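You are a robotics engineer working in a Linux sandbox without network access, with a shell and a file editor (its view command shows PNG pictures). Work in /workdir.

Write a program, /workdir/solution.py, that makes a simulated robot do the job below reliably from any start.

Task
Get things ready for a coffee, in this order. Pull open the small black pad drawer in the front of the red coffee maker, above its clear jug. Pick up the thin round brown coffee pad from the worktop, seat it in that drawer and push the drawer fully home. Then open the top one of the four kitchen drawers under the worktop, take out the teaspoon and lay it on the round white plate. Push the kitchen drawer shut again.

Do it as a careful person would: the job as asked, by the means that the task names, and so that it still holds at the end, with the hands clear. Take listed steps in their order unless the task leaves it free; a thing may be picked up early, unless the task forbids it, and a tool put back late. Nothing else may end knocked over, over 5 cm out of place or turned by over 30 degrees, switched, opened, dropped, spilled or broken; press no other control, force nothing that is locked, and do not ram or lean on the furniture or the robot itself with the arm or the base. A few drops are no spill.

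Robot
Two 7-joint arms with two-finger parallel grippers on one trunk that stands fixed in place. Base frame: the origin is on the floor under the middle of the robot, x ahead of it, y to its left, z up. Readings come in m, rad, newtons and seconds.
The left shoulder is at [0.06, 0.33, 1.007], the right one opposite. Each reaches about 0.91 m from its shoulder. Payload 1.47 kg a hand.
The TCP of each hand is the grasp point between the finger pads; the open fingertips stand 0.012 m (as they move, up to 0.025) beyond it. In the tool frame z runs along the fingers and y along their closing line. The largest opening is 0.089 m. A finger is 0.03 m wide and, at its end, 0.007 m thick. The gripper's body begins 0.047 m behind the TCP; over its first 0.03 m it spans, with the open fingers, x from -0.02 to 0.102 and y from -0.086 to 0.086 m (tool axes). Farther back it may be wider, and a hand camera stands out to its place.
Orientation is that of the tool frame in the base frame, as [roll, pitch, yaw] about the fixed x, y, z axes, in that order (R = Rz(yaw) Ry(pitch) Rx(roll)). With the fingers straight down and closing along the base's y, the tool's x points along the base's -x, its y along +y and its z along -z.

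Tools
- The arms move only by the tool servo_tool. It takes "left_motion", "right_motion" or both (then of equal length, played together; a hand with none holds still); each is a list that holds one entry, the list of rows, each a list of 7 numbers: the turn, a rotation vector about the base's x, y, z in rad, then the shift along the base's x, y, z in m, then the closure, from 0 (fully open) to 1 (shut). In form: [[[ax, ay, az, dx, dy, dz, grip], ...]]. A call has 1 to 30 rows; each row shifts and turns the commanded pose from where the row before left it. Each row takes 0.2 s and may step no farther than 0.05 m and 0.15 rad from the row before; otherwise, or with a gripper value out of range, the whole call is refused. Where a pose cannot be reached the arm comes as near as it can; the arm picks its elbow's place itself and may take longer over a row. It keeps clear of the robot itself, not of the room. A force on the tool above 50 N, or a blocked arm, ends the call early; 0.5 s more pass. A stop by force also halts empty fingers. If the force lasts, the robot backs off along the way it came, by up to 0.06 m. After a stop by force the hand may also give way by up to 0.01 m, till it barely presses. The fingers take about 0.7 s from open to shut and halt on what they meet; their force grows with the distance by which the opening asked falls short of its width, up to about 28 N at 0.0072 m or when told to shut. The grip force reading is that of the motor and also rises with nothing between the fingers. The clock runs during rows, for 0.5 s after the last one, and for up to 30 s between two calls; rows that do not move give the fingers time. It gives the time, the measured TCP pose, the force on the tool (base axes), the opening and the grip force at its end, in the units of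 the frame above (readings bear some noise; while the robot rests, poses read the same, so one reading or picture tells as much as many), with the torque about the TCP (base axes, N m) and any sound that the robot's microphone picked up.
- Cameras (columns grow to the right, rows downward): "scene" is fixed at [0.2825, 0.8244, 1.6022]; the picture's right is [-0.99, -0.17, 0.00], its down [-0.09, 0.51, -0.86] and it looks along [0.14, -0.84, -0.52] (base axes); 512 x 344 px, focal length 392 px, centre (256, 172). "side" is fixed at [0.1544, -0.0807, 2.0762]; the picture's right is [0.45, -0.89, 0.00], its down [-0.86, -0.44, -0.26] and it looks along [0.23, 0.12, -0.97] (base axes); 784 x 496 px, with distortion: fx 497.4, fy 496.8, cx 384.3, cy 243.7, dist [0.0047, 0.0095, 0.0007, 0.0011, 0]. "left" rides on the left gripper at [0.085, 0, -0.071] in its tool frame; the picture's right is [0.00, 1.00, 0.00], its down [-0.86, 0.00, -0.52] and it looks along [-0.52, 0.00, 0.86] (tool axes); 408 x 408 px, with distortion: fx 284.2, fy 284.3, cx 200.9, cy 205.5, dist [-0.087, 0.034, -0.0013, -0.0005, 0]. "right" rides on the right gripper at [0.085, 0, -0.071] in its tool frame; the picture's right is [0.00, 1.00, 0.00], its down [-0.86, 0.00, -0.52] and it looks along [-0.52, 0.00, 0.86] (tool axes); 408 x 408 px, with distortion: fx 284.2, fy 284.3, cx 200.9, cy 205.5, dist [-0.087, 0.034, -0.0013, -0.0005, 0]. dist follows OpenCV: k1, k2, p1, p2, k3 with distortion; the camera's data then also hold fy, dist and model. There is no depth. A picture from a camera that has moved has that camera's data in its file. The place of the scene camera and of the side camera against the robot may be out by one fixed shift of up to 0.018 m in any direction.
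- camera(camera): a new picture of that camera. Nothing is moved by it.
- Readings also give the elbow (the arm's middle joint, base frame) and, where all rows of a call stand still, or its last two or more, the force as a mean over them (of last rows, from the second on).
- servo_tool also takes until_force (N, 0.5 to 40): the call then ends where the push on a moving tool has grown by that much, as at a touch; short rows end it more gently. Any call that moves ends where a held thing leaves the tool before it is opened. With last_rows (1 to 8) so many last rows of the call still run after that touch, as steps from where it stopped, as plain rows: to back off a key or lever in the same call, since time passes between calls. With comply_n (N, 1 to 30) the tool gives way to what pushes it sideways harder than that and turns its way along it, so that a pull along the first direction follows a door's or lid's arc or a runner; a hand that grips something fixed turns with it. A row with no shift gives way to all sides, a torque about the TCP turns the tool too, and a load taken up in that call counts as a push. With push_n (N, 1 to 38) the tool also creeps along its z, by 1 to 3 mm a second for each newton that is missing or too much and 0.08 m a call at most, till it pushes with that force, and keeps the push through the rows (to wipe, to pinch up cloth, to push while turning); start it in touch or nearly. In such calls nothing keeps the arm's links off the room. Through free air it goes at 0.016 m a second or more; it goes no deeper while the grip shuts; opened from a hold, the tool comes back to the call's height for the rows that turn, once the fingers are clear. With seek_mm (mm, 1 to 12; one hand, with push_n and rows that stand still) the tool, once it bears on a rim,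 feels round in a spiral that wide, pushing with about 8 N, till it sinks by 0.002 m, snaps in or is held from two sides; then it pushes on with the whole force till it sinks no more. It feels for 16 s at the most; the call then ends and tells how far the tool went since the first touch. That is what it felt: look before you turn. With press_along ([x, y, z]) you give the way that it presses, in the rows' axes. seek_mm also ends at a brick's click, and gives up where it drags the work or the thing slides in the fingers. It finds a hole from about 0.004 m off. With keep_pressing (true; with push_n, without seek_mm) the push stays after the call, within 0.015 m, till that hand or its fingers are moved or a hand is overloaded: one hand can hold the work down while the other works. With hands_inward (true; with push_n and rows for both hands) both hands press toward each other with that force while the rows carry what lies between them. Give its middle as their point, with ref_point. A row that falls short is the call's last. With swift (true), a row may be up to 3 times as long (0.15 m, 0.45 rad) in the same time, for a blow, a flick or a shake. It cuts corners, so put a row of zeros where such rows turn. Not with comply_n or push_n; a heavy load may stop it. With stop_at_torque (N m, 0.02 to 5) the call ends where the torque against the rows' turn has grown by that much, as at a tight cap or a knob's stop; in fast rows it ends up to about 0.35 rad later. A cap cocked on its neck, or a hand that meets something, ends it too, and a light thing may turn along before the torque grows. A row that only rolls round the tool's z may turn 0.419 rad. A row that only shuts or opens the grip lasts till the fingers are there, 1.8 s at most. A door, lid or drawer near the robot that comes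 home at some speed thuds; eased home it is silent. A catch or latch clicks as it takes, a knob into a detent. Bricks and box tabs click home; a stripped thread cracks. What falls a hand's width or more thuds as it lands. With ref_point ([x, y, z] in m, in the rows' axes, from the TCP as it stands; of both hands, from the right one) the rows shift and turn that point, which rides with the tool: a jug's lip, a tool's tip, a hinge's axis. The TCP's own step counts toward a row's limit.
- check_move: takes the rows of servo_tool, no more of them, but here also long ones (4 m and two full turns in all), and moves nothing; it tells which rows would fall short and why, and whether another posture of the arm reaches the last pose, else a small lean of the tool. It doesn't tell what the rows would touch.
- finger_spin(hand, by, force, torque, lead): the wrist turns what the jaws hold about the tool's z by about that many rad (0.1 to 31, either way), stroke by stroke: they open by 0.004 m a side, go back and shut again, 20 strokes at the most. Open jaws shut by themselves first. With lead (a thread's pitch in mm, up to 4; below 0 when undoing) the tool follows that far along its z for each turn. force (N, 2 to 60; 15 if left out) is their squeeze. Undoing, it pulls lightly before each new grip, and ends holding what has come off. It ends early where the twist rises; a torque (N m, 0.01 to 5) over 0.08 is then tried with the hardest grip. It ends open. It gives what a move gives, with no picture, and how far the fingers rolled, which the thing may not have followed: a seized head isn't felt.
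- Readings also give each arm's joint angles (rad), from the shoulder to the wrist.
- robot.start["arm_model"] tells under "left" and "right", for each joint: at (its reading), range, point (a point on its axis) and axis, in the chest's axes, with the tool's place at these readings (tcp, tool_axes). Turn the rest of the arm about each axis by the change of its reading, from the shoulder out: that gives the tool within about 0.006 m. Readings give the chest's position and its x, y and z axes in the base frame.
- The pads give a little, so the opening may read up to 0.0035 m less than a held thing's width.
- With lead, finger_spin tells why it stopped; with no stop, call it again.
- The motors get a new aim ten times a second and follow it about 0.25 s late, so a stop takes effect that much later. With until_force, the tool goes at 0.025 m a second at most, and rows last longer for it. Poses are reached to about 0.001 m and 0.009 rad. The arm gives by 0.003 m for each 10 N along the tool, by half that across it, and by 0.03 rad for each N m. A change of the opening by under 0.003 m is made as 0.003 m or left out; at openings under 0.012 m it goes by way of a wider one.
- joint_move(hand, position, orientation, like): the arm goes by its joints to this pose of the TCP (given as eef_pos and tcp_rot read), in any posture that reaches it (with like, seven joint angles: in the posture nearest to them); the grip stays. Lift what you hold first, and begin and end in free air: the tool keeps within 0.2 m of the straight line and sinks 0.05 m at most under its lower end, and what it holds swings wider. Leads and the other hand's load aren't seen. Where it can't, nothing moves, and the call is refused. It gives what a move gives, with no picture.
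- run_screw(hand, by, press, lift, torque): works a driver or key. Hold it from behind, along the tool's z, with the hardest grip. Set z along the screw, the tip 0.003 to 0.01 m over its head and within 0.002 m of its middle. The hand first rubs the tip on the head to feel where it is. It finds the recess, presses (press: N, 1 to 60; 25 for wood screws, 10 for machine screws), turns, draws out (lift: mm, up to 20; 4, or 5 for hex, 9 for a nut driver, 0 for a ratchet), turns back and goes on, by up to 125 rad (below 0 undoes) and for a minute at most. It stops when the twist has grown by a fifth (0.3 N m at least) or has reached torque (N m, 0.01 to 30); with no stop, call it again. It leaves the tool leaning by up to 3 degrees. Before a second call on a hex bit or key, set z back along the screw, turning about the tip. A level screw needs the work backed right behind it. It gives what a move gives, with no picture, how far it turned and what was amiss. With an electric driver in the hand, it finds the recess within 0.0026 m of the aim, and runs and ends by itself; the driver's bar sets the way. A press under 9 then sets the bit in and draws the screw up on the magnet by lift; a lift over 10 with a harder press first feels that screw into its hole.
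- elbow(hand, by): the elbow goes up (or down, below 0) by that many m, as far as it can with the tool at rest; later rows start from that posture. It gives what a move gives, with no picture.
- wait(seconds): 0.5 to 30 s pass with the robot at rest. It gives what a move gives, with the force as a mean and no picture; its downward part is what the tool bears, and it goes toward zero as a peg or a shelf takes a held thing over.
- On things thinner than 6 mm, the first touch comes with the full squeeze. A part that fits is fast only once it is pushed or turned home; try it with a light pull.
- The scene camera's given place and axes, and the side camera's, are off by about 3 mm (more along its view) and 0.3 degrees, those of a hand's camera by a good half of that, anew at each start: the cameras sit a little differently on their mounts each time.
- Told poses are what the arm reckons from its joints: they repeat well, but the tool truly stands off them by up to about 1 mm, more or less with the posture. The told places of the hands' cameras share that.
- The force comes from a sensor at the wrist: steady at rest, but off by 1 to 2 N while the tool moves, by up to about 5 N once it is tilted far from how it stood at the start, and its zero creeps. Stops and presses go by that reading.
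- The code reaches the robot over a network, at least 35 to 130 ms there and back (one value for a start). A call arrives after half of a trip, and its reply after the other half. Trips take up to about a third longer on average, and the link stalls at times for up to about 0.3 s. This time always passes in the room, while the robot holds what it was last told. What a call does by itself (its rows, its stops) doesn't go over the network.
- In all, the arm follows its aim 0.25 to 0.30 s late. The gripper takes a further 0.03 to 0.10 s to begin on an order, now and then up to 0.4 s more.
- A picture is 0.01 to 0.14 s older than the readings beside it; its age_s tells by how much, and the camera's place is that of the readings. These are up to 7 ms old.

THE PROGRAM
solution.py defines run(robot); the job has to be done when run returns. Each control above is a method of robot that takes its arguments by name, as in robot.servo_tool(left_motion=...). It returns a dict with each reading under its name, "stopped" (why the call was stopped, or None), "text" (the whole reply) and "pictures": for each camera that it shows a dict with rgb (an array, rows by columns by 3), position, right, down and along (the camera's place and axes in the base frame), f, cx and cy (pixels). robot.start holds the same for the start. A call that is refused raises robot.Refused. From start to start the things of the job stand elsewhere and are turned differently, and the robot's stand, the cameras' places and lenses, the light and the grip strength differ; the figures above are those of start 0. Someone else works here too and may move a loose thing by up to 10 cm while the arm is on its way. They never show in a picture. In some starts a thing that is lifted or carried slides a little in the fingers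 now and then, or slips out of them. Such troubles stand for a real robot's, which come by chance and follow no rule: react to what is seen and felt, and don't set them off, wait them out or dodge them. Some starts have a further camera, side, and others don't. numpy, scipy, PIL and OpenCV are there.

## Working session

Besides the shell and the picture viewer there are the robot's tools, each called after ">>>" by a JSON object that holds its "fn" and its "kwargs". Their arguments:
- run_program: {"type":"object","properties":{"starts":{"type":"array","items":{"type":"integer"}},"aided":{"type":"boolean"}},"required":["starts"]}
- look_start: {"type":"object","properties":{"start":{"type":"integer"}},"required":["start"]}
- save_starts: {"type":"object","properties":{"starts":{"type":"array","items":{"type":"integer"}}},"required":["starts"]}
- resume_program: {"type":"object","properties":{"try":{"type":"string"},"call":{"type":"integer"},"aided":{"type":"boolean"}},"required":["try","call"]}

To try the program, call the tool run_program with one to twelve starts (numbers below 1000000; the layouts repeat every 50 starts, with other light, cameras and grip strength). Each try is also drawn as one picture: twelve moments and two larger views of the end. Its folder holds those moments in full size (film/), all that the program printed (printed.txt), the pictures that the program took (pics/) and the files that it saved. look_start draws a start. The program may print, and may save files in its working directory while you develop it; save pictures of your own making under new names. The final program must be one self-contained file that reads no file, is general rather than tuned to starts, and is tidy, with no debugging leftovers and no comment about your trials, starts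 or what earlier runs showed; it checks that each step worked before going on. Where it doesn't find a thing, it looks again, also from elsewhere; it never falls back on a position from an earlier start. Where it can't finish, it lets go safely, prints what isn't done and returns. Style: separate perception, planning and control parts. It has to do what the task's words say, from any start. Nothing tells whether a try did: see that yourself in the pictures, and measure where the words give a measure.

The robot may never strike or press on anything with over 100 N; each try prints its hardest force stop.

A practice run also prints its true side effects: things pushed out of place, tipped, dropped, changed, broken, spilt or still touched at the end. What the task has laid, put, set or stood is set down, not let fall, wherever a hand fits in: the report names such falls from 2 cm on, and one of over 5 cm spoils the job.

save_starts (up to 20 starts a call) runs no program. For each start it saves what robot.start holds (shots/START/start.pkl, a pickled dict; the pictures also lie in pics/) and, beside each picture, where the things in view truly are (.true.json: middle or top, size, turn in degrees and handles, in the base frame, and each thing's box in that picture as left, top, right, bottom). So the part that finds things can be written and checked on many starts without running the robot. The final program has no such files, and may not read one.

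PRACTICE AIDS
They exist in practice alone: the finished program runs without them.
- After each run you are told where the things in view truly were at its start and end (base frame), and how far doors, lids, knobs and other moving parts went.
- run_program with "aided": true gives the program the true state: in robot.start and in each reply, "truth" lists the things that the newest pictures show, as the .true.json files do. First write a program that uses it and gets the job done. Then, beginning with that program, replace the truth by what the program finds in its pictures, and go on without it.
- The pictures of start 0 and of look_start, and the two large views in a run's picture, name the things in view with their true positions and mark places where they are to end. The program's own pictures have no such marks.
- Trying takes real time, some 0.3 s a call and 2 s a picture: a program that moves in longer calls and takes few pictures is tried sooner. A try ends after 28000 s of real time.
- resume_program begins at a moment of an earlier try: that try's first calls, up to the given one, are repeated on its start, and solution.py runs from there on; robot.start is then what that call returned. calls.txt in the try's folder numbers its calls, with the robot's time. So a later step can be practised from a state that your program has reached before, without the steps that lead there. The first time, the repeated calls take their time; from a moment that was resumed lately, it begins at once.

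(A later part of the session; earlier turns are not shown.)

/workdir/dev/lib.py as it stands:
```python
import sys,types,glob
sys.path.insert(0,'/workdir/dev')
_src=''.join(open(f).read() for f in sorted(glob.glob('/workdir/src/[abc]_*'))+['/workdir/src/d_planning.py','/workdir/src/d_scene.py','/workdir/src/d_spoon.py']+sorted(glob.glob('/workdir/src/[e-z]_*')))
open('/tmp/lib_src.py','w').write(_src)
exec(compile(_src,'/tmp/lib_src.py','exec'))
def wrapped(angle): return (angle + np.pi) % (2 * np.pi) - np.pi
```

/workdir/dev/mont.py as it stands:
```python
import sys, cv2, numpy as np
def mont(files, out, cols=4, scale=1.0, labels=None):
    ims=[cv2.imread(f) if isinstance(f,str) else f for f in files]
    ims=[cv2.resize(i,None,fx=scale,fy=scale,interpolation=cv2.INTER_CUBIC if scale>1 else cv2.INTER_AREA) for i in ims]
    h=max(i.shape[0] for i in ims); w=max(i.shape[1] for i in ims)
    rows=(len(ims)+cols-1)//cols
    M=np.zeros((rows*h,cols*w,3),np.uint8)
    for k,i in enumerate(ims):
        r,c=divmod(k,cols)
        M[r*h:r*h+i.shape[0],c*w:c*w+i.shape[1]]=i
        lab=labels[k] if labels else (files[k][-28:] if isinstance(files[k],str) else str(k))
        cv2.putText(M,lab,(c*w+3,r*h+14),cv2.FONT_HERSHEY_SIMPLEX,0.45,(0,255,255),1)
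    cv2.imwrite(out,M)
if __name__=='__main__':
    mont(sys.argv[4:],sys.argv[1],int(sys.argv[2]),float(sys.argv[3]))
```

```bash
cd /workdir && cat src/g_job.py
```

```text
# ======================================================================================
# The job
# ======================================================================================

Step = namedtuple("Step", "words act check attempts")


class Job:
    """The steps. Each begins by looking, ends with the hand open and clear, and has a check of its own."""
    HOME = 0.008  # as near to shut as the cameras can tell
    OUT = BASKET_TRAVEL - 0.012

    def __init__(self, robot):
        self.scene = Scene()
        self.mover = Mover(robot, self.scene)
        self.arms = self.mover.arms
        self.scout = Scout(self.mover, robot.start["pictures"])
        self.spoon = self.pad_in_basket = self.pad_taken_at = None
        self.laid = False
        self.tried = Counter()
        self.misses = []  # places at which the fingers failed to get the pad

    def achieve(self, step):
        for _ in range(step.attempts):
            try:
                step.act()
            except Trouble as trouble:
                print(f"Trying to {step.words}: {trouble}.")
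                if isinstance(trouble, Hopeless):
                    break
            with suppress(Trouble):
                if step.check():
                    return True
        return False

    def begin(self, options, obstacles=None):
        option = self.mover.begin(options, obstacles)
        if option is None:
            raise Trouble("no hand has room and reach for it")
        return option

    def slide(self, options, motion):
        """Grip a part of a drawer and move it by motion(hand, way); gives how far it has moved."""
        arms, option = self.arms, self.begin(options, self.scene.fixtures())
        hand, (_, first, last, clear), thickness = option.hand, option.poses, option.notes["thickness"]
        try:
            if not arms.line(hand, first, step=arms.SLOW, until_force=8):
                raise Trouble("the fingers met something on their way to the drawer")
            if abs(arms.clamp(hand) - thickness) > 0.005:
                raise Trouble("the fingers missed the drawer")
            motion(hand, last.position - first.position)
            if abs(arms.width(hand) - thickness) > 0.005:
                raise Trouble("the drawer slipped from the fingers")
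            return arms.pose(hand).position - first.position
        finally:
            arms.set_width(hand, option.width)
            arms.go(hand, arms.pose(hand).shifted(clear.position - last.position))

    def set_down(self, hand, opening):
        """Lower what the hand holds till it is borne, and open the fingers; tells whether it was held till then."""
        height = self.scene.kitchen.to_local(self.arms.pose(hand).position)[2] - finger_reach(self.arms.width(hand))
        if self.arms.holding(hand) and not self.arms.feel(hand, -max(height - PLATE_RIM, 0) * UP, 2.5, step=0.004):
            self.arms.feel(hand, -0.2 * UP, 2.5)
        held = self.arms.holding(hand)
        self.arms.set_width(hand, opening)
        return held

    # The coffee maker

    def open_basket(self):
        if self.scene.kitchen is None:
            self.scout.worktop()
        self.scout.maker()
        self.slide(tab_options(self.scene, BASKET_TRAVEL - 0.002), self.arms.slide)

    def basket_is_open(self):
        if self.scene.maker:
            self.scout.basket()
        return self.scene.basket_out >= self.OUT

    def seat_pad(self):
        """Carry the pad into the basket; or else lay it flat, slide it to where the fingers have room, or nudge it."""
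        scene = self.scene
        if scene.basket_out < self.OUT:
            return self.open_basket()
        if self.pad_in_basket is not None:
            self.tried["nudge"] += 1
            return self.slide_pad(self.pad_in_basket, scene.basket().to_base(BASKET_FLOOR * UP), np.empty((0, 3)))
        if self.pad_taken_at is not None:  # it has slipped, perhaps onto the plate or under its rim
            with suppress(Trouble):
                self.scout.plate()
            if propped := self.tried["righting"] < 3 and self.scout.propped_pad():
                return self.right_pad(*propped)
        pad, rims = self.scout.pad()
        missed = any(np.linalg.norm(pad - place) < 0.01 for place in self.misses)
        if option := not missed and self.mover.begin(pad_options(scene, pad, rims)):
            return self.carry_pad(option, pad)
        if self.tried["slide"] >= 3:
            raise Hopeless("the fingers find no room round the pad")
        self.tried["slide"] += 1
        goal = roomy_place(scene, pad, rims)
        if scene.under_basket(pad):
            self.shut_basket()
        self.slide_pad(pad, goal, rims)

    def slide_pad(self, pad, goal, rims):
        hand = self.begin(dragging_options(self.scene, pad, goal, rims)).hand
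        try:
            self.arms.drag(hand, goal - pad)
        finally:
            self.arms.go(hand, self.arms.pose(hand).shifted(0.04 * UP), step=0.01)

    def right_pad(self, pad, rims):
        """Lay a pad that has slipped and is propped on something back where it was taken from."""
        self.tried["righting"] += 1
        option = self.begin(righting_options(pad, rims, self.pad_taken_at))
        arms, hand, (_, hold, *carry, _) = self.arms, option.hand, option.poses
        try:
            if not arms.line(hand, hold, step=0.004, until_force=3):
                arms.go(hand, arms.pose(hand).shifted(0.004 * UP))
            if arms.pose(hand).position[2] < hold.position[2] + 0.009:
                arms.set_width(hand, 0.0)
            if not (arms.holding(hand) and arms.line(hand, *carry, step=0.015)):
                raise Trouble("the pad did not come free")
            self.scout.last_seen["coffee pad"] = self.pad_taken_at
        finally:
            self.set_down(hand, PAD_OPENING)
            arms.go(hand, arms.pose(hand).shifted(0.04 * UP), step=0.01)

    def grip_pad(self, hand, hold):
        """Feel for the worktop beside the pad and shut the fingers just above it; tells whether they hold the pad."""
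        arms = self.arms
        arms.go(hand, hold.shifted(0.035 * UP))
        arms.feel(hand, -0.05 * UP, 4, step=0.004)
        if arms.pose(hand).position[2] > hold.position[2] + 0.007:
            return False
        arms.go(hand, arms.pose(hand).shifted(0.0048 * UP), step=0.003)
        return -0.008 < arms.set_width(hand, 0.0) - 2 * PAD_RADIUS < 0.0015

    def carry_pad(self, option, pad):
        arms, hand, (_, hold, lifted, *carry, seat) = self.arms, option.hand, option.poses
        seen = self.scout.pad_ahead(hand, pad)
        if seen is None or np.linalg.norm(seen - pad) > 0.015:
            raise Trouble("the pad is no longer where it was")
        hold = hold.shifted((seen - pad) / 2)
        try:
            if not self.grip_pad(hand, hold):
                self.misses.append(pad)
                raise Trouble("the fingers missed the pad")
            if self.pad_taken_at is None:
                self.pad_taken_at = pad
            if not (arms.line(hand, lifted, step=0.015) and arms.line(hand, *carry, step=0.025) and arms.holding(hand)):
                self.scout.last_seen["coffee pad"] = arms.pose(hand).position
                raise Trouble("the pad did not get to the drawer")
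            arms.go(hand, carry[-1])
            arms.feel(hand, seat.position - arms.pose(hand).position, 3, step=0.004)
            arms.set_width(hand, 2 * PAD_RADIUS + 0.007)
            arms.set_width(hand, 2 * PAD_RADIUS - 0.002)
        except Trouble:
            self.set_down(hand, PAD_OPENING)
            raise
        finally:
            arms.go(hand, arms.pose(hand).shifted(0.04 * UP), step=0.01)

    def pad_is_seated(self):
        """Whether the pad lies in the basket's middle or, once nudged, at least on its floor."""
        pad = self.pad_in_basket = self.scout.basket()
        play = 0.015 if self.tried["nudge"] else 0.008
        return pad is not None and np.abs(self.scene.basket().to_local(pad)[:2]).max() < play

    def shut_basket(self):
        self.slide(tab_options(self.scene, 0.0), partial(self.arms.slide_home, forces=(4, 8, 16)))
        self.scene.basket_out = 0.0

    def basket_is_shut(self):
        self.scout.maker()
        return self.scene.basket_out < self.HOME

    # The kitchen drawer

    def slide_drawer(self, options, end, motion):
        scene = self.scene
        try:
            scene.drawer_out -= self.slide(options(scene, end), motion) @ scene.handle.inward
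        except Trouble:
            self.scout.drawer()
            raise

    def open_drawer(self):
        """Pull the handle till a hand gets at the drawer's front from above, and then that.

        Where the robot's stand leaves little room, the drawer comes out right up to it."""
        scene, arms = self.scene, self.arms
        if scene.handle is None:
            self.scout.handle()
        end = min(scene.drawer_room(), WIDE_OPEN)
        if end < HANDLE_FREE:
            return self.slide_drawer(handle_options, end + 0.012, arms.slide_to_touch)
        if scene.drawer_out < RIM_FREE - 0.01:
            self.slide_drawer(handle_options, RIM_FREE, arms.slide)
        self.slide_drawer(rim_options, end, arms.slide)

    def drawer_is_open(self):
        scene = self.scene
        return scene.handle is not None and scene.drawer_out > min(scene.drawer_room(), WIDE_OPEN) - 0.015

    def shut_drawer(self):
        if self.scene.drawer_out > HANDLE_FREE + 0.015:
            self.slide_drawer(rim_options, RIM_FREE, self.arms.slide)
        self.slide_drawer(handle_options, 0.0, partial(self.arms.slide_home, forces=(28, 40)))

    def drawer_is_shut(self):
        self.scout.drawer()
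        return self.scene.drawer_out < self.HOME

    # The teaspoon

    def lay_spoon(self):
        """Carry the spoon to the plate, or else get it to where a hand has room for that."""
        if self.scene.gap() < NARROWEST_GAP:
            raise Hopeless("the drawer meets the robot's stand before a hand fits in")
        self.spoon = self.scout.plate() or self.scout.spoon(self.spoon)
        if self.spoon is None:
            return self.jog_spoon(0.1)
        self.spoon = self.scene.settled(self.spoon)
        depth = self.scene.too_deep(self.spoon.origin)
        option = self.begin_pinch(PLAIN_PINCHES, EASY)
        if option is None and abs(depth) > 0.012 and self.tried["jog"] < 5:
            return self.jog_spoon(depth)
        if option := option or self.begin_pinch(AWKWARD_PINCHES, TIGHTEST) or self.begin_wedged_pinch():
            return self.carry_spoon(option)
        if not self.scene.in_drawer(self.spoon.origin):
            raise Trouble("no hand has room to get at the teaspoon")
        self.jog_spoon(0.07)  # against the drawer's front, which turns it

    def jog_spoon(self, shift):
        """Rock the drawer so that the spoon slides forward by about that much."""
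        if self.tried["jog"] >= 9:
            raise Hopeless("the teaspoon does not come into reach")
        self.tried["jog"] += 1
        scene, out = self.scene, self.scene.drawer_out
        end = out - 0.095
        options = rim_options if end > RIM_FREE - 0.01 else handle_options
        back = self.arms.slide_to_touch if scene.drawer_room() < HANDLE_FREE else self.arms.slide
        self.slide_drawer(options, end, partial(self.arms.jog, shift=shift, back=back))
        scene.drawer_out = min(scene.drawer_out, out)
        if self.spoon:
            self.spoon = Frame(self.spoon.origin - shift * scene.handle.inward, self.spoon.heading)

    def begin_pinch(self, pinches, least):
        """Go to the start of the best pinch that has that clearance and has not failed; gives its option, or None."""
        sketches = pinch_sketches(self.scene, self.spoon, [pinch for pinch in pinches if not self.tried[pinch]], least)
        plans = [carrying_options(self.scene, self.spoon, pinch)
                 for pinch in self.mover.planner.holds(sketches, self.arms.joints(), 20)]
        for options in sorted(filter(None, plans), key=lambda options: options[0].penalty):
            if option := self.mover.begin(options):
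                self.tried[option.notes["hold"]] += 1
                return option
        return None

    def begin_wedged_pinch(self):
        plan = self.scene.in_drawer(self.spoon.origin) and wedged_pinch(self.scene, self.spoon)
        return plan and self.mover.begin(carrying_options(self.scene, *plan))

    def descend(self, hand, way, pinch):
        """Go down the way until the fingertips touch, or the hand sits in the gap."""
        if not self.arms.line(hand, *rest_of(way[:0:-1], self.arms.pose(hand)), step=0.005, until_force=7):
            raise Trouble("the hand met something on its way down")
        if pinch.wedged:
            self.arms.wedge(hand, way[0].position[2] - 0.006)
        else:
            self.arms.feel(hand, way[0].backed(-0.008).position - self.arms.pose(hand).position, 3)

    def ascend(self, hand, way):
        return self.arms.line(hand, *rest_of(way[1:], self.arms.pose(hand)), step=0.005, until_force=8)

    def lift_spoon(self, hand, way, pinch):
        """Go down the way, pinch the spoon and bring it up. If that fails, the hand comes up empty."""
        arms = self.arms
        try:
            self.descend(hand, way, pinch)
            if pinch.side:
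                arms.set_width(hand, 0.013)
                arms.feel(hand, -0.008 * UP, 3)
            arms.set_width(hand, 0.0)
            if not arms.holding(hand):
                raise Trouble("the fingers missed the teaspoon")
            if not (self.ascend(hand, way) and arms.holding(hand)):
                raise Trouble("the teaspoon did not come up")
        except Trouble:
            if arms.holding(hand):
                with suppress(Trouble):
                    self.descend(hand, way, pinch)
            arms.set_width(hand, SPOON_OPENING)
            self.ascend(hand, way)
            raise

    def follow_plate(self, hand):
        """Keep the hand over the plate's middle, if the plate has been moved."""
        for _ in range(2):
            moved = self.scout.plate_below(hand) - self.scene.plate
            if np.linalg.norm(moved) < 0.03:
                return
            self.scene.plate = self.scene.plate + moved
            self.arms.go(hand, self.arms.pose(hand).shifted(moved), step=0.025)

    def carry_spoon(self, option):
        arms, hand = self.arms, option.hand
        self.lift_spoon(hand, option.notes["way"], option.notes["hold"])
        try:
            if not (arms.line(hand, *option.notes["carry"], step=0.025) and arms.holding(hand)):
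                raise Trouble("the teaspoon did not get to the plate")
            self.follow_plate(hand)
        finally:
            self.spoon = Frame(self.scene.ground_under(arms.pose(hand).position), option.notes["heading"])
            above = arms.pose(hand)
            self.laid = self.set_down(hand, SPOON_OPENING)
            arms.go(hand, above)

    def spoon_is_on_plate(self):
        spoon = self.laid and self.scout.plate()
        return bool(spoon) and np.linalg.norm(spoon.origin - self.scene.plate) < 0.045

    def carry_out(self):
        """Do the steps in their order; gives the words of those that are not done."""
        errands = [(Step("pull open the pad drawer", self.open_basket, self.basket_is_open, 3),
                    Step("seat the coffee pad in its drawer", self.seat_pad, self.pad_is_seated, 12),
                    Step("push the pad drawer home", self.shut_basket, self.basket_is_shut, 3)),
                   (Step("open the top kitchen drawer", self.open_drawer, self.drawer_is_open, 4),
                    Step("lay the teaspoon on the plate", self.lay_spoon, self.spoon_is_on_plate, 15),
                    Step("push the kitchen drawer shut", self.shut_drawer, self.drawer_is_shut, 3))]
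        undone = []
        for opening, *rest in errands:
            if undone or not self.achieve(opening):
                undone += [opening, *rest]
            else:
                undone += [step for step in rest if not self.achieve(step)]
        for hand in HANDS if self.scene.kitchen else ():
            with suppress(Trouble):
                self.mover.park(hand)
        return [step.words for step in undone]


def run(robot):
    undone = Job(robot).carry_out()
    if undone:
        print(f"Not done: {'; '.join(undone)}.")
    else:
        print("The pad is in the coffee maker and the teaspoon is on the plate.")
```

```bash
cd /workdir && cat src/c_perception.py
```

```text
# ======================================================================================
# Perception: finding things in pictures
# ======================================================================================

class View:
    """A picture with the geometry of its camera. A hand's camera has part of it hidden by that hand."""

    def __init__(self, picture, tool=None, width=None):
        self.colour = np.log(picture["rgb"].astype(np.float32) + 6)
        self.eye = np.array(picture["position"], float)
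        self.axes = np.array([picture["right"], picture["down"], picture["along"]], float)
        self.focal = np.array([picture["f"], picture.get("fy", picture["f"])], float)
        self.centre = np.array([picture["cx"], picture["cy"]], float)
        self.distortion = np.array(picture.get("dist", np.zeros(5)), float)
        self.open = np.zeros(self.colour.shape[:2], np.uint8)
        self.open[2:-2, 2:-2] = 1
        if tool is not None:
            for part in hand_in_view(width):
                self.paint(self.open, tool.carry(part), 0)

    def project(self, points):
        local = (points - self.eye) @ self.axes.T
        x, y = np.moveaxis(local[..., :2] / np.maximum(local[..., 2:], 1e-3), -1, 0)
        k1, k2, p1, p2, k3 = self.distortion
        square = np.minimum(x * x + y * y, 2.0)
        scale = 1 + square * (k1 + square * (k2 + square * k3)) + 2 * np.clip(p1 * y + p2 * x, -0.1, 0.1)
        return np.stack([x * scale + p2 * square, y * scale + p1 * square], -1) * self.focal + self.centre

    def on_level(self, pixels, height):
        """The points at that height which the pixels show."""
        matrix = np.array([[self.focal[0], 0, self.centre[0]], [0, self.focal[1], self.centre[1]], [0, 0, 1]])
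        flat = cv2.undistortPoints(np.reshape(pixels, (-1, 1, 2)).astype(float), matrix, self.distortion)[:, 0]
        rays = np.column_stack([flat, np.ones(len(flat))]) @ self.axes
        return self.eye + rays * (height - self.eye[2]) / np.minimum(rays[:, 2:], -1e-3)

    def paint(self, mask, points, value):
        """Fill what the convex body with these corners covers."""
        corners = np.round(16 * np.clip(self.project(points), -20000, 20000)).astype(np.int32)
        cv2.fillConvexPoly(mask, cv2.convexHull(corners), value, shift=4)

    def within(self, points):
        """The same view, but with only that in sight which the convex body with these corners covers."""
        part, covered = copy(self), np.zeros_like(self.open)
        self.paint(covered, points, 1)
        part.open = self.open * covered
        return part

    def without(self, points):
        """The same view, but with that out of sight which the convex body with these corners covers."""
        part = copy(self)
        part.open = self.open - self.within(points).open
        return part

    def read(self, image, points):
        """An image's values where the points appear, and whether they are in sight."""
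        pixels = np.clip(self.project(points), -9, 9999).astype(np.float32).reshape(-1, points.shape[-2], 2)
        values = cv2.remap(image.astype(np.float32, copy=False), pixels, None, cv2.INTER_LINEAR,
                           borderMode=cv2.BORDER_REPLICATE)
        seen = cv2.remap(self.open, pixels, None, cv2.INTER_NEAREST) > 0
        return values.reshape(points.shape[:-1] + image.shape[2:]), seen.reshape(points.shape[:-1])

    @property
    def brightness(self):
        return self.colour.mean(axis=2)

    @property
    def warmth(self):
        return self.colour[..., 0] - self.colour[..., 2]

    @property
    def redness(self):
        return self.colour[..., 0] - self.colour[..., 1]


def washed_out(picture):
    return np.mean(picture["rgb"].min(axis=2) >= 250) > 0.1


def grid(frame, xs, ys):
    """Points of a frame's level plane; rows go along x, columns along y."""
    return frame.to_base(np.stack(np.meshgrid(xs, ys, [0.0], indexing="ij"), -1)[:, :, 0])


def blur(image, spread):
    return cv2.GaussianBlur(np.asarray(image, np.float32), (0, 0), spread)


def sum_under(image, weights):
    return cv2.filter2D(image.astype(np.float32), -1, weights, borderType=cv2.BORDER_CONSTANT)


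def mean_under(image, weights):
    return sum_under(image, weights / weights.sum())


def likeness(first, second, heights):
    """For each height, how alike two views look round every third pixel if what it shows lies at that height."""
    pixels = np.stack(np.meshgrid(*map(np.arange, first.open.shape[::-1])), -1)
    rays = first.on_level(pixels, first.eye[2] - 1).reshape(*first.open.shape, 3) - first.eye
    one, two = (blur(view.brightness, 0.7) - blur(view.brightness, 2.0) for view in (first, second))
    one, two = (np.clip(detail / np.sqrt(blur(detail ** 2, 2.0) + 1e-5), -2, 2) for detail in (one, two))
    layers = []
    for height in heights:
        other, seen = second.read(two, first.eye + rays * (first.eye[2] - height))
        alike = blur(one * other, 4.0) / np.sqrt(blur(one ** 2, 4.0) * blur(other ** 2, 4.0) + 1e-3)
        layers.append((alike * seen * first.open)[::3, ::3])
    return np.array(layers)


def near_edge(points):
    """The frame on the straight line at which level points begin, seen from the robot."""
    places, edges = np.arange(STAND_FRONT, 1.2, 0.004), []
    for heading in rad(np.arange(-90, 90.1, 0.5)):
        before = np.searchsorted(np.sort(points @ towards(heading)), places)
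        step = before[10:] - 3 * before[:-10]
        edges.append((step.max(), places[step.argmax()], heading))
    _, distance, heading = max(edges)
    return Frame(distance * towards(heading) + points[0, 2] * UP, heading)


def find_worktop(pairs):
    """The worktop's front edge, or None, from pairs of views that were taken a short way apart.

    Its speckles look alike in both views only when they are taken to lie at the right height."""
    heights = np.arange(0.7, 1.1, 0.005)
    volumes = [likeness(first, second, heights) for first, second in pairs]
    support = sum(np.maximum(volume - 0.4, 0).sum(axis=(1, 2)) for volume in volumes)
    level = np.argmax(support)
    peak = np.maximum(support - 0.6 * support[level], 0) * (np.abs(heights - heights[level]) < 0.02)
    height, points = np.average(heights, weights=peak), []
    for (first, _), volume in zip(pairs, volumes):
        level_here = (volume[level] > 0.5) & (np.abs(volume.argmax(0) - level) <= 2)
        level_here = ndimage.binary_opening(level_here, np.ones((5, 5)))
        if level_here.any():
            points.extend(first.on_level(3 * np.argwhere(level_here)[:, ::-1], height))
    return near_edge(np.array(points)) if len(points) >= 500 else None


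def climb(score, steps):
    """The offsets, each of about the size of its step, at which the score is highest; and that score."""
    simplex = np.vstack([np.zeros(len(steps)), np.diag(steps)])
    best = optimize.minimize(lambda offsets: -score(offsets), simplex[0], method="Nelder-Mead",
                             options=dict(initial_simplex=simplex, xatol=1e-4, fatol=1e-5))
    return best.x, -best.fun


def across(view, line):
    """Unit vectors that cross a line (second last axis) squarely as the view shows it."""
    vectors = np.cross(np.gradient(line, axis=-2), line - view.eye)
    return vectors / np.linalg.norm(vectors, axis=-1, keepdims=True)


def refine_edge(views, kitchen):
    """Move the worktop's edge to where its grey face meets the cream of the units below."""
    views = [view for view in views if kitchen.to_local(view.eye)[0] < -0.08]
    if not views:
        return kitchen
    images = [blur(view.warmth + 0.3 * view.brightness, 0.8) for view in views]
    kitchen = kitchen.moved((0, np.mean([kitchen.to_local(view.eye)[1] for view in views]), 0))
    line = np.linspace((0, -0.7, -WORKTOP_THICKNESS), (0, 0.7, -WORKTOP_THICKNESS), 140)

    def frame(inward, swing):
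        return Frame(kitchen.to_base((inward, 0, 0)), kitchen.heading + swing)

    def score(offsets):
        points, total = frame(*offsets).to_base(line), 0.0
        for view, image in zip(views, images):
            step = across(view, points) * np.linalg.norm(points - view.eye, axis=1, keepdims=True) * 1.5 / view.focal[0]
            (under, over), seen = view.read(image, np.array([points + step, points - step]))
            total += np.sum(np.clip(under - over, -0.25, 0.25) * seen.all(0))
        return total

    kitchen = frame(*max(product(np.arange(-0.02, 0.03, 0.002), rad(np.arange(-2, 2.1, 0.4))), key=score))
    return frame(*climb(score, (0.001, 0.002))[0])


def handle_contrast(view, image, lines):
    """How much darker and greyer than their surroundings handles with these middle lines are."""
    offsets = BAR_RADIUS * across(view, lines)
    probes = np.array([lines + share * offsets for share in (-1.5, -0.6, 0.6, 1.5)])
    (left, inner_left, inner_right, right), seen = view.read(image, probes)
    contrast = np.clip(left - inner_left, -0.4, 0.4) + np.clip(right - inner_right, -0.4, 0.4)
    return np.mean((contrast - 0.5 * np.minimum(np.abs(left - right), 0.8)) * seen.all(0), axis=-1)


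def handle_images(views):
    return [blur(view.brightness + view.warmth, 0.6) for view in views]


def find_handle(views, kitchen):
    """The top one of the four handles that stand in a column under the worktop, or None."""
    places = np.array([(x, y, -BAR_DEPTH) for x in (-0.008, -0.004, 0, 0.004) for y in np.arange(-1.0, 1.0, 0.004)])
    column = HANDLE_LINE - DRAWER_PITCH * np.arange(4)[:, None, None] * UP
    lines = kitchen.to_base(places[:, None, None] + column)
    score = np.max([handle_contrast(view, image, lines).mean(1).reshape(4, -1).max(0)
                    for view, image in zip(views, handle_images(views))], axis=0)
    return kitchen.moved((0, places[score.argmax(), 1], -BAR_DEPTH)) if score.max() > 0.11 else None


def refine_handle(views, handle):
    """The handle's place from near views, or None if they do not show it there."""
    images = handle_images(views)

    def score(offsets):
        lines = handle.to_base(HANDLE_LINE + np.asarray(offsets)[..., None, :])
        return sum(handle_contrast(view, image, lines) for view, image in zip(views, images))

    trials = np.array(list(product(np.arange(-0.016, 0.0161, 0.002), repeat=3)))
    handle = handle.moved(trials[score(trials).argmax()])
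    offsets, best = climb(score, (0.001, 0.001, 0.001))
    return handle.moved(offsets) if best > 0.1 * len(views) else None


def find_drawer(views, handle):
    """The handle's place somewhere along the drawer's runner, or None."""
    places = np.array(list(product(np.arange(-DRAWER_TRAVEL, 0.009, 0.002), *2 * [(-0.003, 0, 0.003)])))
    lines = handle.to_base(HANDLE_LINE + places[:, None])
    score = sum(handle_contrast(view, image, lines) for view, image in zip(views, handle_images(views)))
    return refine_handle(views, handle.moved(places[score.argmax()]))


def outline(view, corners):
    """Points along the outline that a convex body shows, and steps of one pixel outward from them."""
    pixels = view.project(corners).astype(np.float32)
    hull = cv2.convexHull(pixels, returnPoints=False)[:, 0]
    hull = np.append(hull, hull[0])
    way = np.append(0, np.cumsum(np.linalg.norm(np.diff(pixels[hull], axis=0), axis=1)))
    places = np.linspace(0, way[-1], int(np.clip(way[-1] / 5, 24, 200)))
    points = np.column_stack([np.interp(places, way, coordinate) for coordinate in corners[hull].T])
    steps = across(view, points) * ((points - view.eye) @ view.axes[2] / view.focal[0])[:, None]
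    return points, steps * np.sign(np.sum(steps * (points - corners.mean(0))))


def fit_outline(views, images, bodies, frame, freedom, spreads):
    """Move a frame till the outlines of its convex bodies lie where the images fall from 1 to 0.

    freedom holds the rows of (x, y, z, heading) along which it may move; spreads are the
    blurs in pixels, from coarse to fine. Also gives the share of the outline that is borne out."""
    def moved(offsets):
        change = np.asarray(offsets) @ freedom
        return Frame(frame.to_base(change[:3]), frame.heading + change[3])

    def falls(offsets):
        there, found = moved(offsets), []
        for view, image, probe in zip(views, blurred, probes):
            (inside, outside), seen = view.read(image, there.to_base(probe))
            found.append((inside - outside)[seen.all(0)])
        return np.concatenate(found)

    for spread in spreads:
        blurred, probes = [blur(image, spread) for image in images], []
        for view in views:
            points, steps = map(np.vstack, zip(*(outline(view, frame.to_base(body)) for body in bodies)))
            probes.append(frame.to_local(np.array([points - 1.5 * spread * steps, points + 1.5 * spread * steps])))
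        best, _ = climb(lambda offsets: np.clip(falls(offsets), -0.2, 1).sum(), np.full(len(freedom), 0.002 * spread))
        frame = moved(best)
    return frame, falls(np.zeros(len(freedom)))


FREE = np.diag([1.0, 1.0, 1.0, 6.0])
STANDING, SLIDING = FREE[[0, 1, 3]], FREE[:2]


def red_image(view):
    red, green = np.exp(view.colour[..., 0]), np.exp(view.colour[..., 1] + np.median(view.redness))
    plain = view.redness - np.median(view.redness) > 0.9
    return np.clip((red - green) / (np.median((red - green)[plain]) if plain.sum() > 50 else 100), 0, 1.2)


def find_maker(views, kitchen):
    """The coffee maker: the place on the worktop where its build covers red in all views. Or None."""
    places = grid(kitchen, np.arange(0.06, 0.5, 0.015), np.arange(-1.0, 1.0, 0.015)).reshape(-1, 3)
    inside = np.vstack([0.75 * body[::3] + 0.25 * body.mean(0) for body in MAKER_BODIES])
    images, fits = [red_image(view) for view in views], []
    for heading in kitchen.heading + rad([0, -20, 20, -40, 40]):
        points = places[:, None] + inside @ turn("z", heading).T
        sights = (view.read(image > 0.5, points) for view, image in zip(views, images))
        cover = sum(np.mean((red - 0.5) * seen, axis=1) for red, seen in sights)
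        if cover.max() > 0.2:
            rough = Frame(places[cover.argmax()], heading)
            fits.append(fit_outline(views, images, MAKER_BODIES, rough, STANDING, (6, 3)))
    return max(fits, key=lambda fit: fit[1].sum())[0] if fits else None


def refine_maker(views, maker):
    """The coffee maker's place from near views, or None if they do not show it there."""
    maker, found = fit_outline(views, [red_image(view) for view in views], MAKER_BODIES, maker, FREE, (10, 5, 2, 1))
    return maker if np.sum(found > 0.3) > 50 * len(views) and np.mean(found > 0.3) > 0.3 else None


def dark_image(view):
    light = np.exp(view.colour.max(axis=2) - np.median(view.brightness))
    return np.clip(1.7 - 2.2 * light, 0, 1) * (red_image(view) < 0.2)


def find_basket(view, maker):
    """The frame of the black pad drawer, somewhere along its runner, or None."""
    dark, free = dark_image(view), view.open.copy()
    view.paint(free, maker.to_base(MAKER_BODIES[1]), 0)
    evidence = (np.maximum(dark, brown_image(view)) - 0.6) * free
    fits = []
    for out in np.arange(0, BASKET_TRAVEL + 0.005, 0.002):
        covered = np.zeros_like(free)
        for body in BASKET_BODIES:
            view.paint(covered, maker.moved((-out, 0, 0)).to_base(body), 1)
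        fits.append((np.sum(evidence * covered), np.sum(free * covered), out))
    score, area, out = max(fits)
    if score < 0.05 * area or area < 300:
        return None
    basket = maker.moved((-out, 0, 0))
    return basket if out < 0.06 else fit_outline([view], [dark], BASKET_BODIES, basket, SLIDING, (2, 1))[0]


def find_disc(view, image, radius, frame, spans):
    """The middle of the circle in the frame's level round which the image falls most, and by how much.

    spans are the ranges of x and y to search. Rim that is out of sight counts against a circle."""
    step = min(0.003, radius / 20)
    points = grid(frame, *(np.arange(low - radius, high + radius, step) for low, high in spans))
    values, seen = view.read(image, points)
    seen = ndimage.binary_erosion(seen, iterations=2)
    slopes = -4 * np.array(np.gradient(blur(values, 1.0))) * seen
    slopes /= np.maximum(1, np.hypot(*slopes))
    half = 1 + int(radius / step)
    offsets = np.mgrid[-half:half + 1, -half:half + 1]
    lengths = np.maximum(np.hypot(*offsets), 1)
    ring = np.maximum(0, 1.5 - np.abs(lengths - radius / step))
    ring /= ring.sum()
    fall = sum(sum_under(slope, ring * offset / lengths) for slope, offset in zip(slopes, offsets))
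    fall /= 0.3 + 0.7 * sum_under(seen, ring)
    return points[np.unravel_index(fall.argmax(), fall.shape)], fall.max()


def brown_image(view):
    warmth, redness, brightness = (blur(image, 0.7) - np.median(image)
                                   for image in (view.warmth, view.redness, view.brightness))
    return (np.clip(warmth / 0.4, 0, 1) * np.clip(redness / 0.04 - 1, 0, 1) * np.clip((0.42 - redness) / 0.08, 0, 1)
            * np.clip((warmth - 1.4 * redness) / 0.04, 0, 1) * (brightness > -1.25))


def find_pad(view, support, spans, least):
    """The point under the middle of the pad that lies on the level of the support, or None."""
    image = brown_image(view)
    middle, fall = find_disc(view, image, PAD_RADIUS, support.moved((0, 0, PAD_THICKNESS / 2)), spans)
    if fall < least:
        return None
    rough = Frame(middle - PAD_THICKNESS / 2 * UP, 0.0)
    return fit_outline([view], [image], [PAD_BODY], rough, SLIDING, (2, 1))[0].origin


def find_fallen_pad(views, worktop, spans):
    """The pose of the middle of a pad that may lean or lie on something, from views of different sides; or None."""
    images = [brown_image(view) * view.open for view in views]
    points = grid(worktop, *(np.arange(*span, 0.004) for span in spans)).reshape(-1, 3)
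    points = points + np.arange(0.005, 0.045, 0.005)[:, None, None] * UP
    brown = np.prod([view.read(blur(image, 15), points)[0] for view, image in zip(views, images)], axis=0)
    middle = points[np.unravel_index(brown.argmax(), brown.shape)]

    def pose(offsets):
        return Pose(middle + offsets[:3], Rotation.from_rotvec(np.append(offsets[3:], 0) / PAD_RADIUS).as_matrix())

    def covered(offsets):
        body = pose(offsets).carry(CENTRED_PAD)
        return [image[view.within(body).open > 0] - 0.4 for view, image in zip(views, images)]

    def score(offsets):
        return sum(map(np.sum, covered(offsets)))

    tilts = [np.append(np.zeros(3), tilt) for tilt in product(PAD_RADIUS * rad(np.arange(-90, 91, 15)), repeat=2)
             if np.hypot(*tilt) <= PAD_RADIUS * np.pi / 2]
    fits = [(start, *climb(lambda offsets: score(start + offsets), np.full(5, 0.004)))
            for start in sorted(tilts, key=score)[-4:]]
    start, offsets, _ = max(fits, key=lambda fit: fit[2])
    borne_out = all(len(values) > 400 and values.mean() > 0.25 for values in covered(start + offsets))
    return pose(start + offsets) if borne_out else None


def in_sight(view, points, screens):
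    seen = view.read(view.open, points)[1]
    for screen in screens:
        seen &= ~screen.hides(view.eye, points, 0.004)
    return seen


FINE = 0.0012  # the mesh of the grids in which edges are looked for


def edge_field(view, points, seen):
    """The edges in a grid that are sharper than its grain, as complex numbers.

    Their size is up to 1, and their angle twice that of the slope, so that both sides of a line agree."""
    nearest = tuple(ndimage.distance_transform_edt(~seen, return_distances=False, return_indices=True))
    values = view.read(blur(view.brightness, 0.5), points)[0][nearest]
    slopes = np.dot(np.stack(np.gradient(values - blur(values, 2.0)), -1), (1, 1j))
    grain = 0.025 + 0.002 * cv2.medianBlur(np.clip(1000 * np.abs(slopes), 0, 255).astype(np.uint8)[nearest], 51)
    return seen * slopes ** 2 / (np.abs(slopes) ** 2 + grain ** 2)


def find_rims(view, worktop, body, screens):
    """Points on the rims of whatever stands near the pad with this body: long sharp edges other than its own."""
    pad = body.mean(0)
    points = grid(Frame(pad + 0.013 * UP, worktop.heading), *2 * [np.arange(-0.12, 0.12, FINE)])
    itself = view.read(view.within(pad + 1.05 * (body - pad)).open, points)[0] > 0
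    seen = in_sight(view, points, screens) & ~itself & (worktop.to_local(points)[..., 0] > 0.015)
    edges = edge_field(view, points, ndimage.binary_erosion(seen, iterations=2))
    aligned = np.abs(ndimage.gaussian_filter(edges, 3)) > 0.2
    lines, _ = ndimage.label(aligned & (np.abs(edges) > 0.45), np.ones((3, 3)))
    apart = np.linalg.norm((points - pad)[..., :2], axis=-1) > PAD_RADIUS + 0.015
    return points[(lines > 0) & np.isin(lines, lines[apart])]


def white_image(view):
    return np.min(view.colour - np.median(view.colour, axis=(0, 1)), axis=2) / 0.4


def find_plate(view, worktop, spans, least):
    """The point on the worktop under the middle of the white plate, or None."""
    image = white_image(view)
    middle, fall = find_disc(view, image, PLATE_RADIUS, worktop.moved((0, 0, PLATE_RIM)), spans)
    if fall < least:
        return None
    rough = Frame(middle - PLATE_RIM * UP, 0.0)
    return fit_outline([view], [image], [PLATE_BODY], rough, SLIDING, (2, 1))[0].origin


def spoon_outline():
    """Points all round the spoon's edge."""
    side = SPOON * (1, -1, 1)
    corners = np.vstack([SPOON, side[-2::-1]])
    way = np.append(0, np.cumsum(np.linalg.norm(np.diff(corners, axis=0), axis=1)))
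    return np.column_stack([np.interp(np.arange(0, way[-1], 0.0025), way, coordinate) for coordinate in corners.T])


def match_spoon(view, support, spans, screens):
    """The best score and frame for a spoon: edges along its handle and all over its bowl, but none round it."""
    points = grid(support.moved((0, 0, 0.007)), *(np.arange(low, high, FINE) for low, high in spans))
    seen = ndimage.binary_erosion(in_sight(view, points, screens), iterations=2)
    if seen.sum() < 400:
        return None
    edges = edge_field(view, points, seen)
    sharp = np.abs(edges) - np.median(np.abs(edges[seen])) * seen
    matches = []
    for heading in rad(np.arange(0, 360, 4)):
        x, y = np.tensordot(turn("z", -heading)[:2, :2], FINE * np.mgrid[-82:83, -82:83], 1)
        beyond = np.maximum(np.abs(y) - np.interp(x, SPOON[:, 0], SPOON[:, 1]), np.abs(x) - SPOON[-1, 0])
        lengthwise = -(edges * np.exp(-2j * heading)).real
        handle = mean_under(lengthwise, (beyond < 0.0015) & (x < 0.022))
        left, right = (mean_under(sharp, (beyond < 0.0015) & (x > 0.026) & (side * y > 0.004)) for side in (1, -1))
        beside = mean_under(sharp, (beyond > 0.005) & (beyond < 0.012))
        onward = np.maximum(*(mean_under(lengthwise, (np.abs(y) < 0.004) & (np.abs(x - end) < 0.01))
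                              for end in (-0.087, 0.087)))
        scores = (0.3 * handle + 0.15 * (left + right) + 0.8 * np.min([handle, left, right], axis=0)
                  - 0.7 * beside - 0.4 * np.maximum(onward, 0))
        middle = points[np.unravel_index(scores.argmax(), scores.shape)]
        matches.append((scores.max(), Frame(middle - 0.007 * UP, support.heading + heading)))
    return max(matches, key=lambda match: match[0])


def fit_spoon(view, spoon, screens):
    """Move the spoon a little, till its outline lies along edges."""
    line = spoon_outline()
    points = spoon.to_base(line)
    steps = across(view, points) * ((points - view.eye) @ view.axes[2] / view.focal[0])[:, None]
    seen, image = in_sight(view, points, screens), blur(view.brightness, 0.7)

    def score(offsets):
        offsets = np.asarray(offsets)[..., None, :]
        there = spoon.to_base(line + offsets * (1, 1, 0) + offsets[..., 2:] * np.cross(UP, line) / 0.06)
        (one, two), _ = view.read(image, np.array([there - steps, there + steps]))
        return np.sum(np.minimum(np.abs(one - two) / 0.2, 1) * seen, axis=-1) / max(seen.sum(), 1)

    trials = np.array(list(product(np.arange(-4, 5) * 0.0015, np.arange(-5, 6) * 0.0008, np.arange(-4, 5) * 0.001)))
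    first = trials[np.argmax(score(trials) - 8 * np.linalg.norm(trials, axis=1))]
    x, y, swing = first + climb(lambda offsets: score(first + offsets), np.full(3, 0.0005))[0]
    return Frame(spoon.to_base((x, y, 0)), spoon.heading + swing / 0.06)


def find_spoon(views, support, spans, screens, least):
    """The frame of the spoon that lies on the level of the support, from the best of the views; or None."""
    matches = [(match, view) for view in views if (match := match_spoon(view, support, spans, screens))]
    (score, spoon), view = max(matches, key=lambda entry: entry[0][0], default=((0, None), None))
    return fit_spoon(view, spoon, screens) if score >= least else None
```

```bash
cd /workdir && cat dev/hooks2.py dev/data.py dev/build.sh dev/sum.sh; ls runs/067_start1242; ls runs/*/*platebelow.pkl | wc -l
```

```text
# ---- development hooks
import pickle, time, sys, traceback
def wrapped(angle): return (angle + np.pi) % (2 * np.pi) - np.pi
TRUTH=dict(); COUNT=[0]; JOB=[None]; SAVE=[True]
def log(*a):
    with open('log.txt','a') as f: print(*a,file=f)
def _caller():
    f=sys._getframe(2); names=[]
    while f and len(names)<12:
        names.append(f.f_code.co_name); f=f.f_back
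    for n in names:
        if n not in('view','look','confirm','<listcomp>','seek','view_from','places','_w','<lambda>','<genexpr>'): return n.replace('_','')
    return 'x'
def _view(self,camera):
    rep=self.robot.camera(camera=camera); p=rep['pictures'][camera]
    for x in rep.get('truth',[]): TRUTH[x['name']]=x
    COUNT[0]+=1
    v=self.seen(camera,p); q=dict(p); q['rgb']=cv2.imencode('.png',p['rgb'])[1]; name='%02d_%s.pkl'%(COUNT[0],_caller())
    pickle.dump((q,list(TRUTH.values()),{k:v for k,v in self.readings.items() if k not in('pictures','arm_model','text','truth')},camera,[x['name'] for x in rep.get('truth',[])]),open(name,'wb'))
    log('   view',name,camera); return v
Arms.view=_view
def _wrap(cls,name,after):
    f=getattr(cls,name)
    def _w(self,*a,**k):
        try: r=f(self,*a,**k)
        except Trouble as e:
            log('  !',name,e); raise
        try: after(self,r,*a,**k)
        except Exception as e: log('  (hook',name,repr(e),')')
        return r
    setattr(cls,name,_w)
mm=lambda v: np.round(1000*np.asarray(v,float)).astype(int).tolist()
def _play(self,r,hand,rows,**k):
    l=self.readings; who=sys._getframe(2).f_code.co_name
    fr=sys._getframe(2)
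    while fr.f_code.co_name in ("line","_iline","_w"): fr=fr.f_back
    who=fr.f_code.co_name
    if who=='go' and not l['stopped']: return
    snd=[x for x in l.get('text','').split('\n') if any(w in x.lower() for w in('sound','heard','click','thud'))]
    st=l['stopped'] or ''
    log('    ',who,hand[0],'t',l['t'],'p',mm(l[hand+'_eef_pos']),'F',l[hand+'_ft_force'],'w',l[hand+'_width'],'FELT' if 'as much as was asked' in st else st[:110],*snd)
_wrap(Arms,'play',_play)
def _true_maker():
    b=TRUTH['coffee maker pad drawer']; return Frame(np.array(b['handles'][0]),bearing(-np.array(b['axis']))).moved((0.073+b['now'],0,-0.185)),b['now']
def _maker(self,r):
    m,now=_true_maker(); s=self.scene
    log('  MAKER err',mm(m.to_local(s.maker.origin)),round(np.degrees(wrapped(s.maker.heading-m.heading)),1),'out',mm(s.basket_out),'true',mm(now),'pad',None if r is None else mm(s.basket().to_local(r)), 'truepad',mm(m.moved((-now,0,BASKET_FLOOR)).to_local(TRUTH['coffee pad']['centre'])),TRUTH['coffee pad']['tilt'])
_wrap(Scout,'maker',_maker); _wrap(Scout,'basket',_maker)
_wrap(Scout,'pad',lambda s,r: log('  PAD err',mm(r[0]-TRUTH['coffee pad']['centre']),'at',mm(s.scene.kitchen.to_local(r[0]))))
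_wrap(Scout,'pad_ahead',lambda s,r,*a: log('  PADAHEAD err',None if r is None else mm(r-TRUTH['coffee pad']['centre'])))
_wrap(Scout,'plate',lambda s,r: log('  PLATE err',mm(s.scene.plate-TRUTH['plate 2h']['top']),r and mm(r.origin-s.scene.plate)))
_wrap(Scout,'plate_below',lambda s,r,*a: log('  PLATEBELOW err',mm(r-TRUTH['plate 2h']['top']),TRUTH['teaspoon']['tilt']))
def _handle(self,r):
    d=TRUTH['top cooker side unit drawer']; h=Frame(np.array(d['handles'][0]),bearing(-np.array(d['axis']))); s=self.scene
    log('  HANDLE err',mm(h.to_local(s.drawer().origin)),round(np.degrees(wrapped(s.handle.heading-h.heading)),1),'out',mm(s.drawer_out),'true',mm(d['now']),'room',mm(s.drawer_room()))
_wrap(Scout,'handle',_handle); _wrap(Scout,'drawer',_handle)
def spoon_text(sc):
    t=TRUTH['teaspoon']; return f"spoon {mm(sc.handle.to_local(t['centre']))} yaw {round(np.degrees(wrapped(rad(t['yaw'])-sc.handle.heading)))} tilt {t['tilt']}"
def _spoon(self,r,*a):
    t=TRUTH['teaspoon']; T=Frame(np.array(t['centre']),rad(t['yaw']))
    log('  SPOON err',None if r is None else (mm(T.to_local(r.origin)),round(np.degrees(wrapped(r.heading-T.heading)))),spoon_text(self.scene),'out',mm(self.scene.drawer_out))
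_wrap(Scout,'spoon_near',_spoon)
def _begin(self,o,options,*a):
    if o is None: log('  NOPLAN',sys._getframe(2).f_code.co_name,len(options))
    elif o.width==PAD_OPENING: log('  PLAN',o.hand,'pad',round(o.penalty,2))
    elif 'hold' in o.notes: log('  PLAN',o.hand,type(o.notes['hold']).__name__,np.round(o.notes['hold'],3).tolist(),round(float(o.penalty),2),'free',mm(hand_clearance(stacked(o.notes['way']),hand_balls(SPOON_OPENING),self.scene.obstacles()).min()),'cpu',round(time.process_time()-T0[0]))
_wrap(Mover,'begin',_begin)
_wrap(Job,'slide_pad',lambda s,r,pad,goal,*a: log('  SLIDEPAD',mm(s.scene.kitchen.to_local(pad)),mm(goal-pad)))
_find_spoon=find_spoon
def find_spoon(views,support,spans,screens,least):
    m=max([(match_spoon(v,support,spans,screens) or (0,))[0] for v in views]); log('    score',round(float(m),2),'least',least)
    return _find_spoon(views,support,spans,screens,least)
_wrap(Job,'jog_spoon',lambda s,r,shift: log('  JOG',mm(shift),'out',mm(s.scene.drawer_out)))
_achieve=Job.achieve; T0=[0]
def _a(self,step):
    n=[0]
    def act():
        n[0]+=1; log('STEP',step.words,n[0],'t',self.arms.readings['t']); step.act()
    def check():
        r=step.check(); log('CHECK',r); return r
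    return _achieve(self,Step(step.words,act,check,step.attempts))
Job.achieve=_a
_print=print
def run(robot):
    T0[0]=time.process_time(); TRUTH.clear()
    for x in robot.start.get('truth',[]): TRUTH[x['name']]=x
    job=JOB[0]=Job(robot); undone=job.carry_out(); log('END',undone,'cpu',round(time.process_time()-T0[0]))
    print('undone',undone)
def _propped(self,r):
    t=TRUTH['coffee pad']; log('  PROPPED',r and (mm(r[0].position-t['centre']),round(np.degrees(np.arccos(r[0].axes[2,2])))),'true',mm(self.scene.kitchen.to_local(t['centre'])),'tilt',t['tilt'])
_wrap(Scout,'propped_pad',_propped)

def _wedge(self,r,hand,height):
    sc=JOB[0].scene; P=self.pose(hand); c=sc.handle.to_local(P.carry(np.array([(x,0,finger_reach(self.width(hand))) for x in (0.0155,-0.0155)])))
    log('  WEDGE tip',np.round(1000*(c[c[:,2].argmin()]-(0,0,TRAY_FLOOR)),1),'stub',np.round(1000*sc.kitchen.to_local(P.carry(HAND_BACK))[0],1),'gap',mm(sc.gap()))
_wrap(Arms,'wedge',_wedge)
import sys,glob,time; sys.path.insert(0,'/workdir/dev')
import numpy as np; np.set_printoptions(linewidth=200,suppress=True)
from lib import *
import truth as TR, pk
from mont import mont
def mkview(p,rd,cam):
    if cam in HANDS: v=View(p,Pose(np.array(rd[cam+'_eef_pos']),Rotation.from_euler('xyz',rd[cam+'_tcp_rot']).as_matrix()),rd[cam+'_width'])
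    else: v=View(p)
    v.rgb=p['rgb']; v.cam=cam; v.rd=rd; return v
def startviews(n):
    st=TR.start(n); return {c:mkview(p,st,c) for c,p in st['pictures'].items()}
def loadv(f):
    p,T,rd=pk.load(f); v=mkview(p,rd,p['camera']); v.T=T; v.f=f; v.saw=p['seen']; v.n=int(f.split('start')[1].split('/')[0]); return v
def files(tag,runs='0[01][0-9]'):
    return sorted(f for f in glob.glob(f'/workdir/runs/{runs}_start*/*_{tag}.pkl') if int(f.split('runs/')[1][:3])>=9)
def truescene(n,T=None):
    T=T or TR.truth(n); d=TR.truth(n)['top cooker side unit drawer']; yaw=bearing(-np.array(d['axis'])); H=Frame(np.array(d['handles'][0]),yaw)
    b=T['coffee maker pad drawer']; my=bearing(-np.array(b['axis']))
    sc=Scene(H.moved((0.002,0,0.114)),Frame(np.array(b['handles'][0]),my).moved((0.073+b['now'],0,-0.185)),H)
    sc.basket_out=b['now']; sc.drawer_out=T['top cooker side unit drawer']['now']; return sc
def bgr(v): return v.rgb[:,:,::-1].copy()
def dots(im,v,pts,col=(0,255,0)):
    for u in v.project(np.asarray(pts,float).reshape(-1,3)):
        if abs(u).max()<2000: cv2.circle(im,(int(round(u[0])),int(round(u[1]))),0,col,-1)
    return im
def grey(a,lo,hi): return cv2.cvtColor(np.clip((a-lo)/(hi-lo)*255,0,255).astype(np.uint8),cv2.COLOR_GRAY2BGR)
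def picview(f):
    import json
    p=json.load(open(f[:-4]+'.json')); p['rgb']=cv2.imread(f)[:,:,::-1].copy(); cam=f.split('_')[-1][:-4]
    if cam in HANDS:
        ax=np.column_stack([p['right'],p['down'],p['along']]); m=np.column_stack([[0,1,0],[-0.857,0,-0.515],[-0.515,0,0.857]])
        R=ax@m.T; v=View(p,Pose(np.array(p['position'])-R@[0.085,0,-0.071],R),0.089)
    else: v=View(p)
    v.rgb=p['rgb']; v.cam=cam; v.f=f; return v
def pics(run): return sorted(glob.glob(f'/workdir/runs/{run}/pics/*.png'),key=lambda f:int(f.split('/')[-1].split('_')[0]))
#!/bin/bash
cd /workdir; python3 - "$@" <<'P'
import sys
parts=['src/'+n+'.py' for n in 'a_geometry b_shapes c_perception d_planning d_scene d_spoon e_control f_scout g_job'.split()]+sys.argv[1:]
open('solution.py','w').write('\n\n\n'.join(open(p).read().strip('\n') for p in parts)+'\n')
P
python3 -m py_compile solution.py
#!/bin/bash
# short account of runs: dev/sum.sh 018
for d in /workdir/runs/$1_start${2:-*}; do echo "== $(basename $d): $(grep -E '^END' $d/log.txt)"; grep -E "  !|NOPLAN|CHECK False|hook|thud|left the|stopped|PLAN .* Pinch|SPOON|JOG" $d/log.txt | uniq -c | cut -c6-${W:-135}; grep -vE "^undone" $d/printed.txt | uniq -c | tail -8 | cut -c1-160; done
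01_worktop.pkl
02_worktop.pkl
03_worktop.pkl
04_worktop.pkl
05_maker.pkl
06_maker.pkl
07_basket.pkl
08_pad.pkl
09_padahead.pkl
10_basket.pkl
11_maker.pkl
12_maker.pkl
13_handleviews.pkl
14_handleviews.pkl
15_plate.pkl
16_glimpses.pkl
17_glimpses.pkl
18_spoonnear.pkl
19_plate.pkl
20_spoonnear.pkl
21_spoonnear.pkl
22_platebelow.pkl
23_platebelow.pkl
24_plate.pkl
25_plate.pkl
26_spoonnear.pkl
27_plate.pkl
28_plate.pkl
29_spoonnear.pkl
30_plate.pkl
31_plate.pkl
32_spoonnear.pkl
33_plate.pkl
34_plate.pkl
35_spoonnear.pkl
36_plate.pkl
37_plate.pkl
38_spoonnear.pkl
39_plate.pkl
40_plate.pkl
41_spoonnear.pkl
42_plate.pkl
43_plate.pkl
44_spoonnear.pkl
45_plate.pkl
46_plate.pkl
47_spoonnear.pkl
48_plate.pkl
49_plate.pkl
50_spoonnear.pkl
51_plate.pkl
52_plate.pkl
53_spoonnear.pkl
54_plate.pkl
55_plate.pkl
56_spoonnear.pkl
57_plate.pkl
58_plate.pkl
59_spoonnear.pkl
60_plate.pkl
61_plate.pkl
62_spoonnear.pkl
63_plate.pkl
64_handleviews.pkl
65_handleviews.pkl
calls.txt
film
film.png
log.txt
pics
printed.txt
solution.py
143
```

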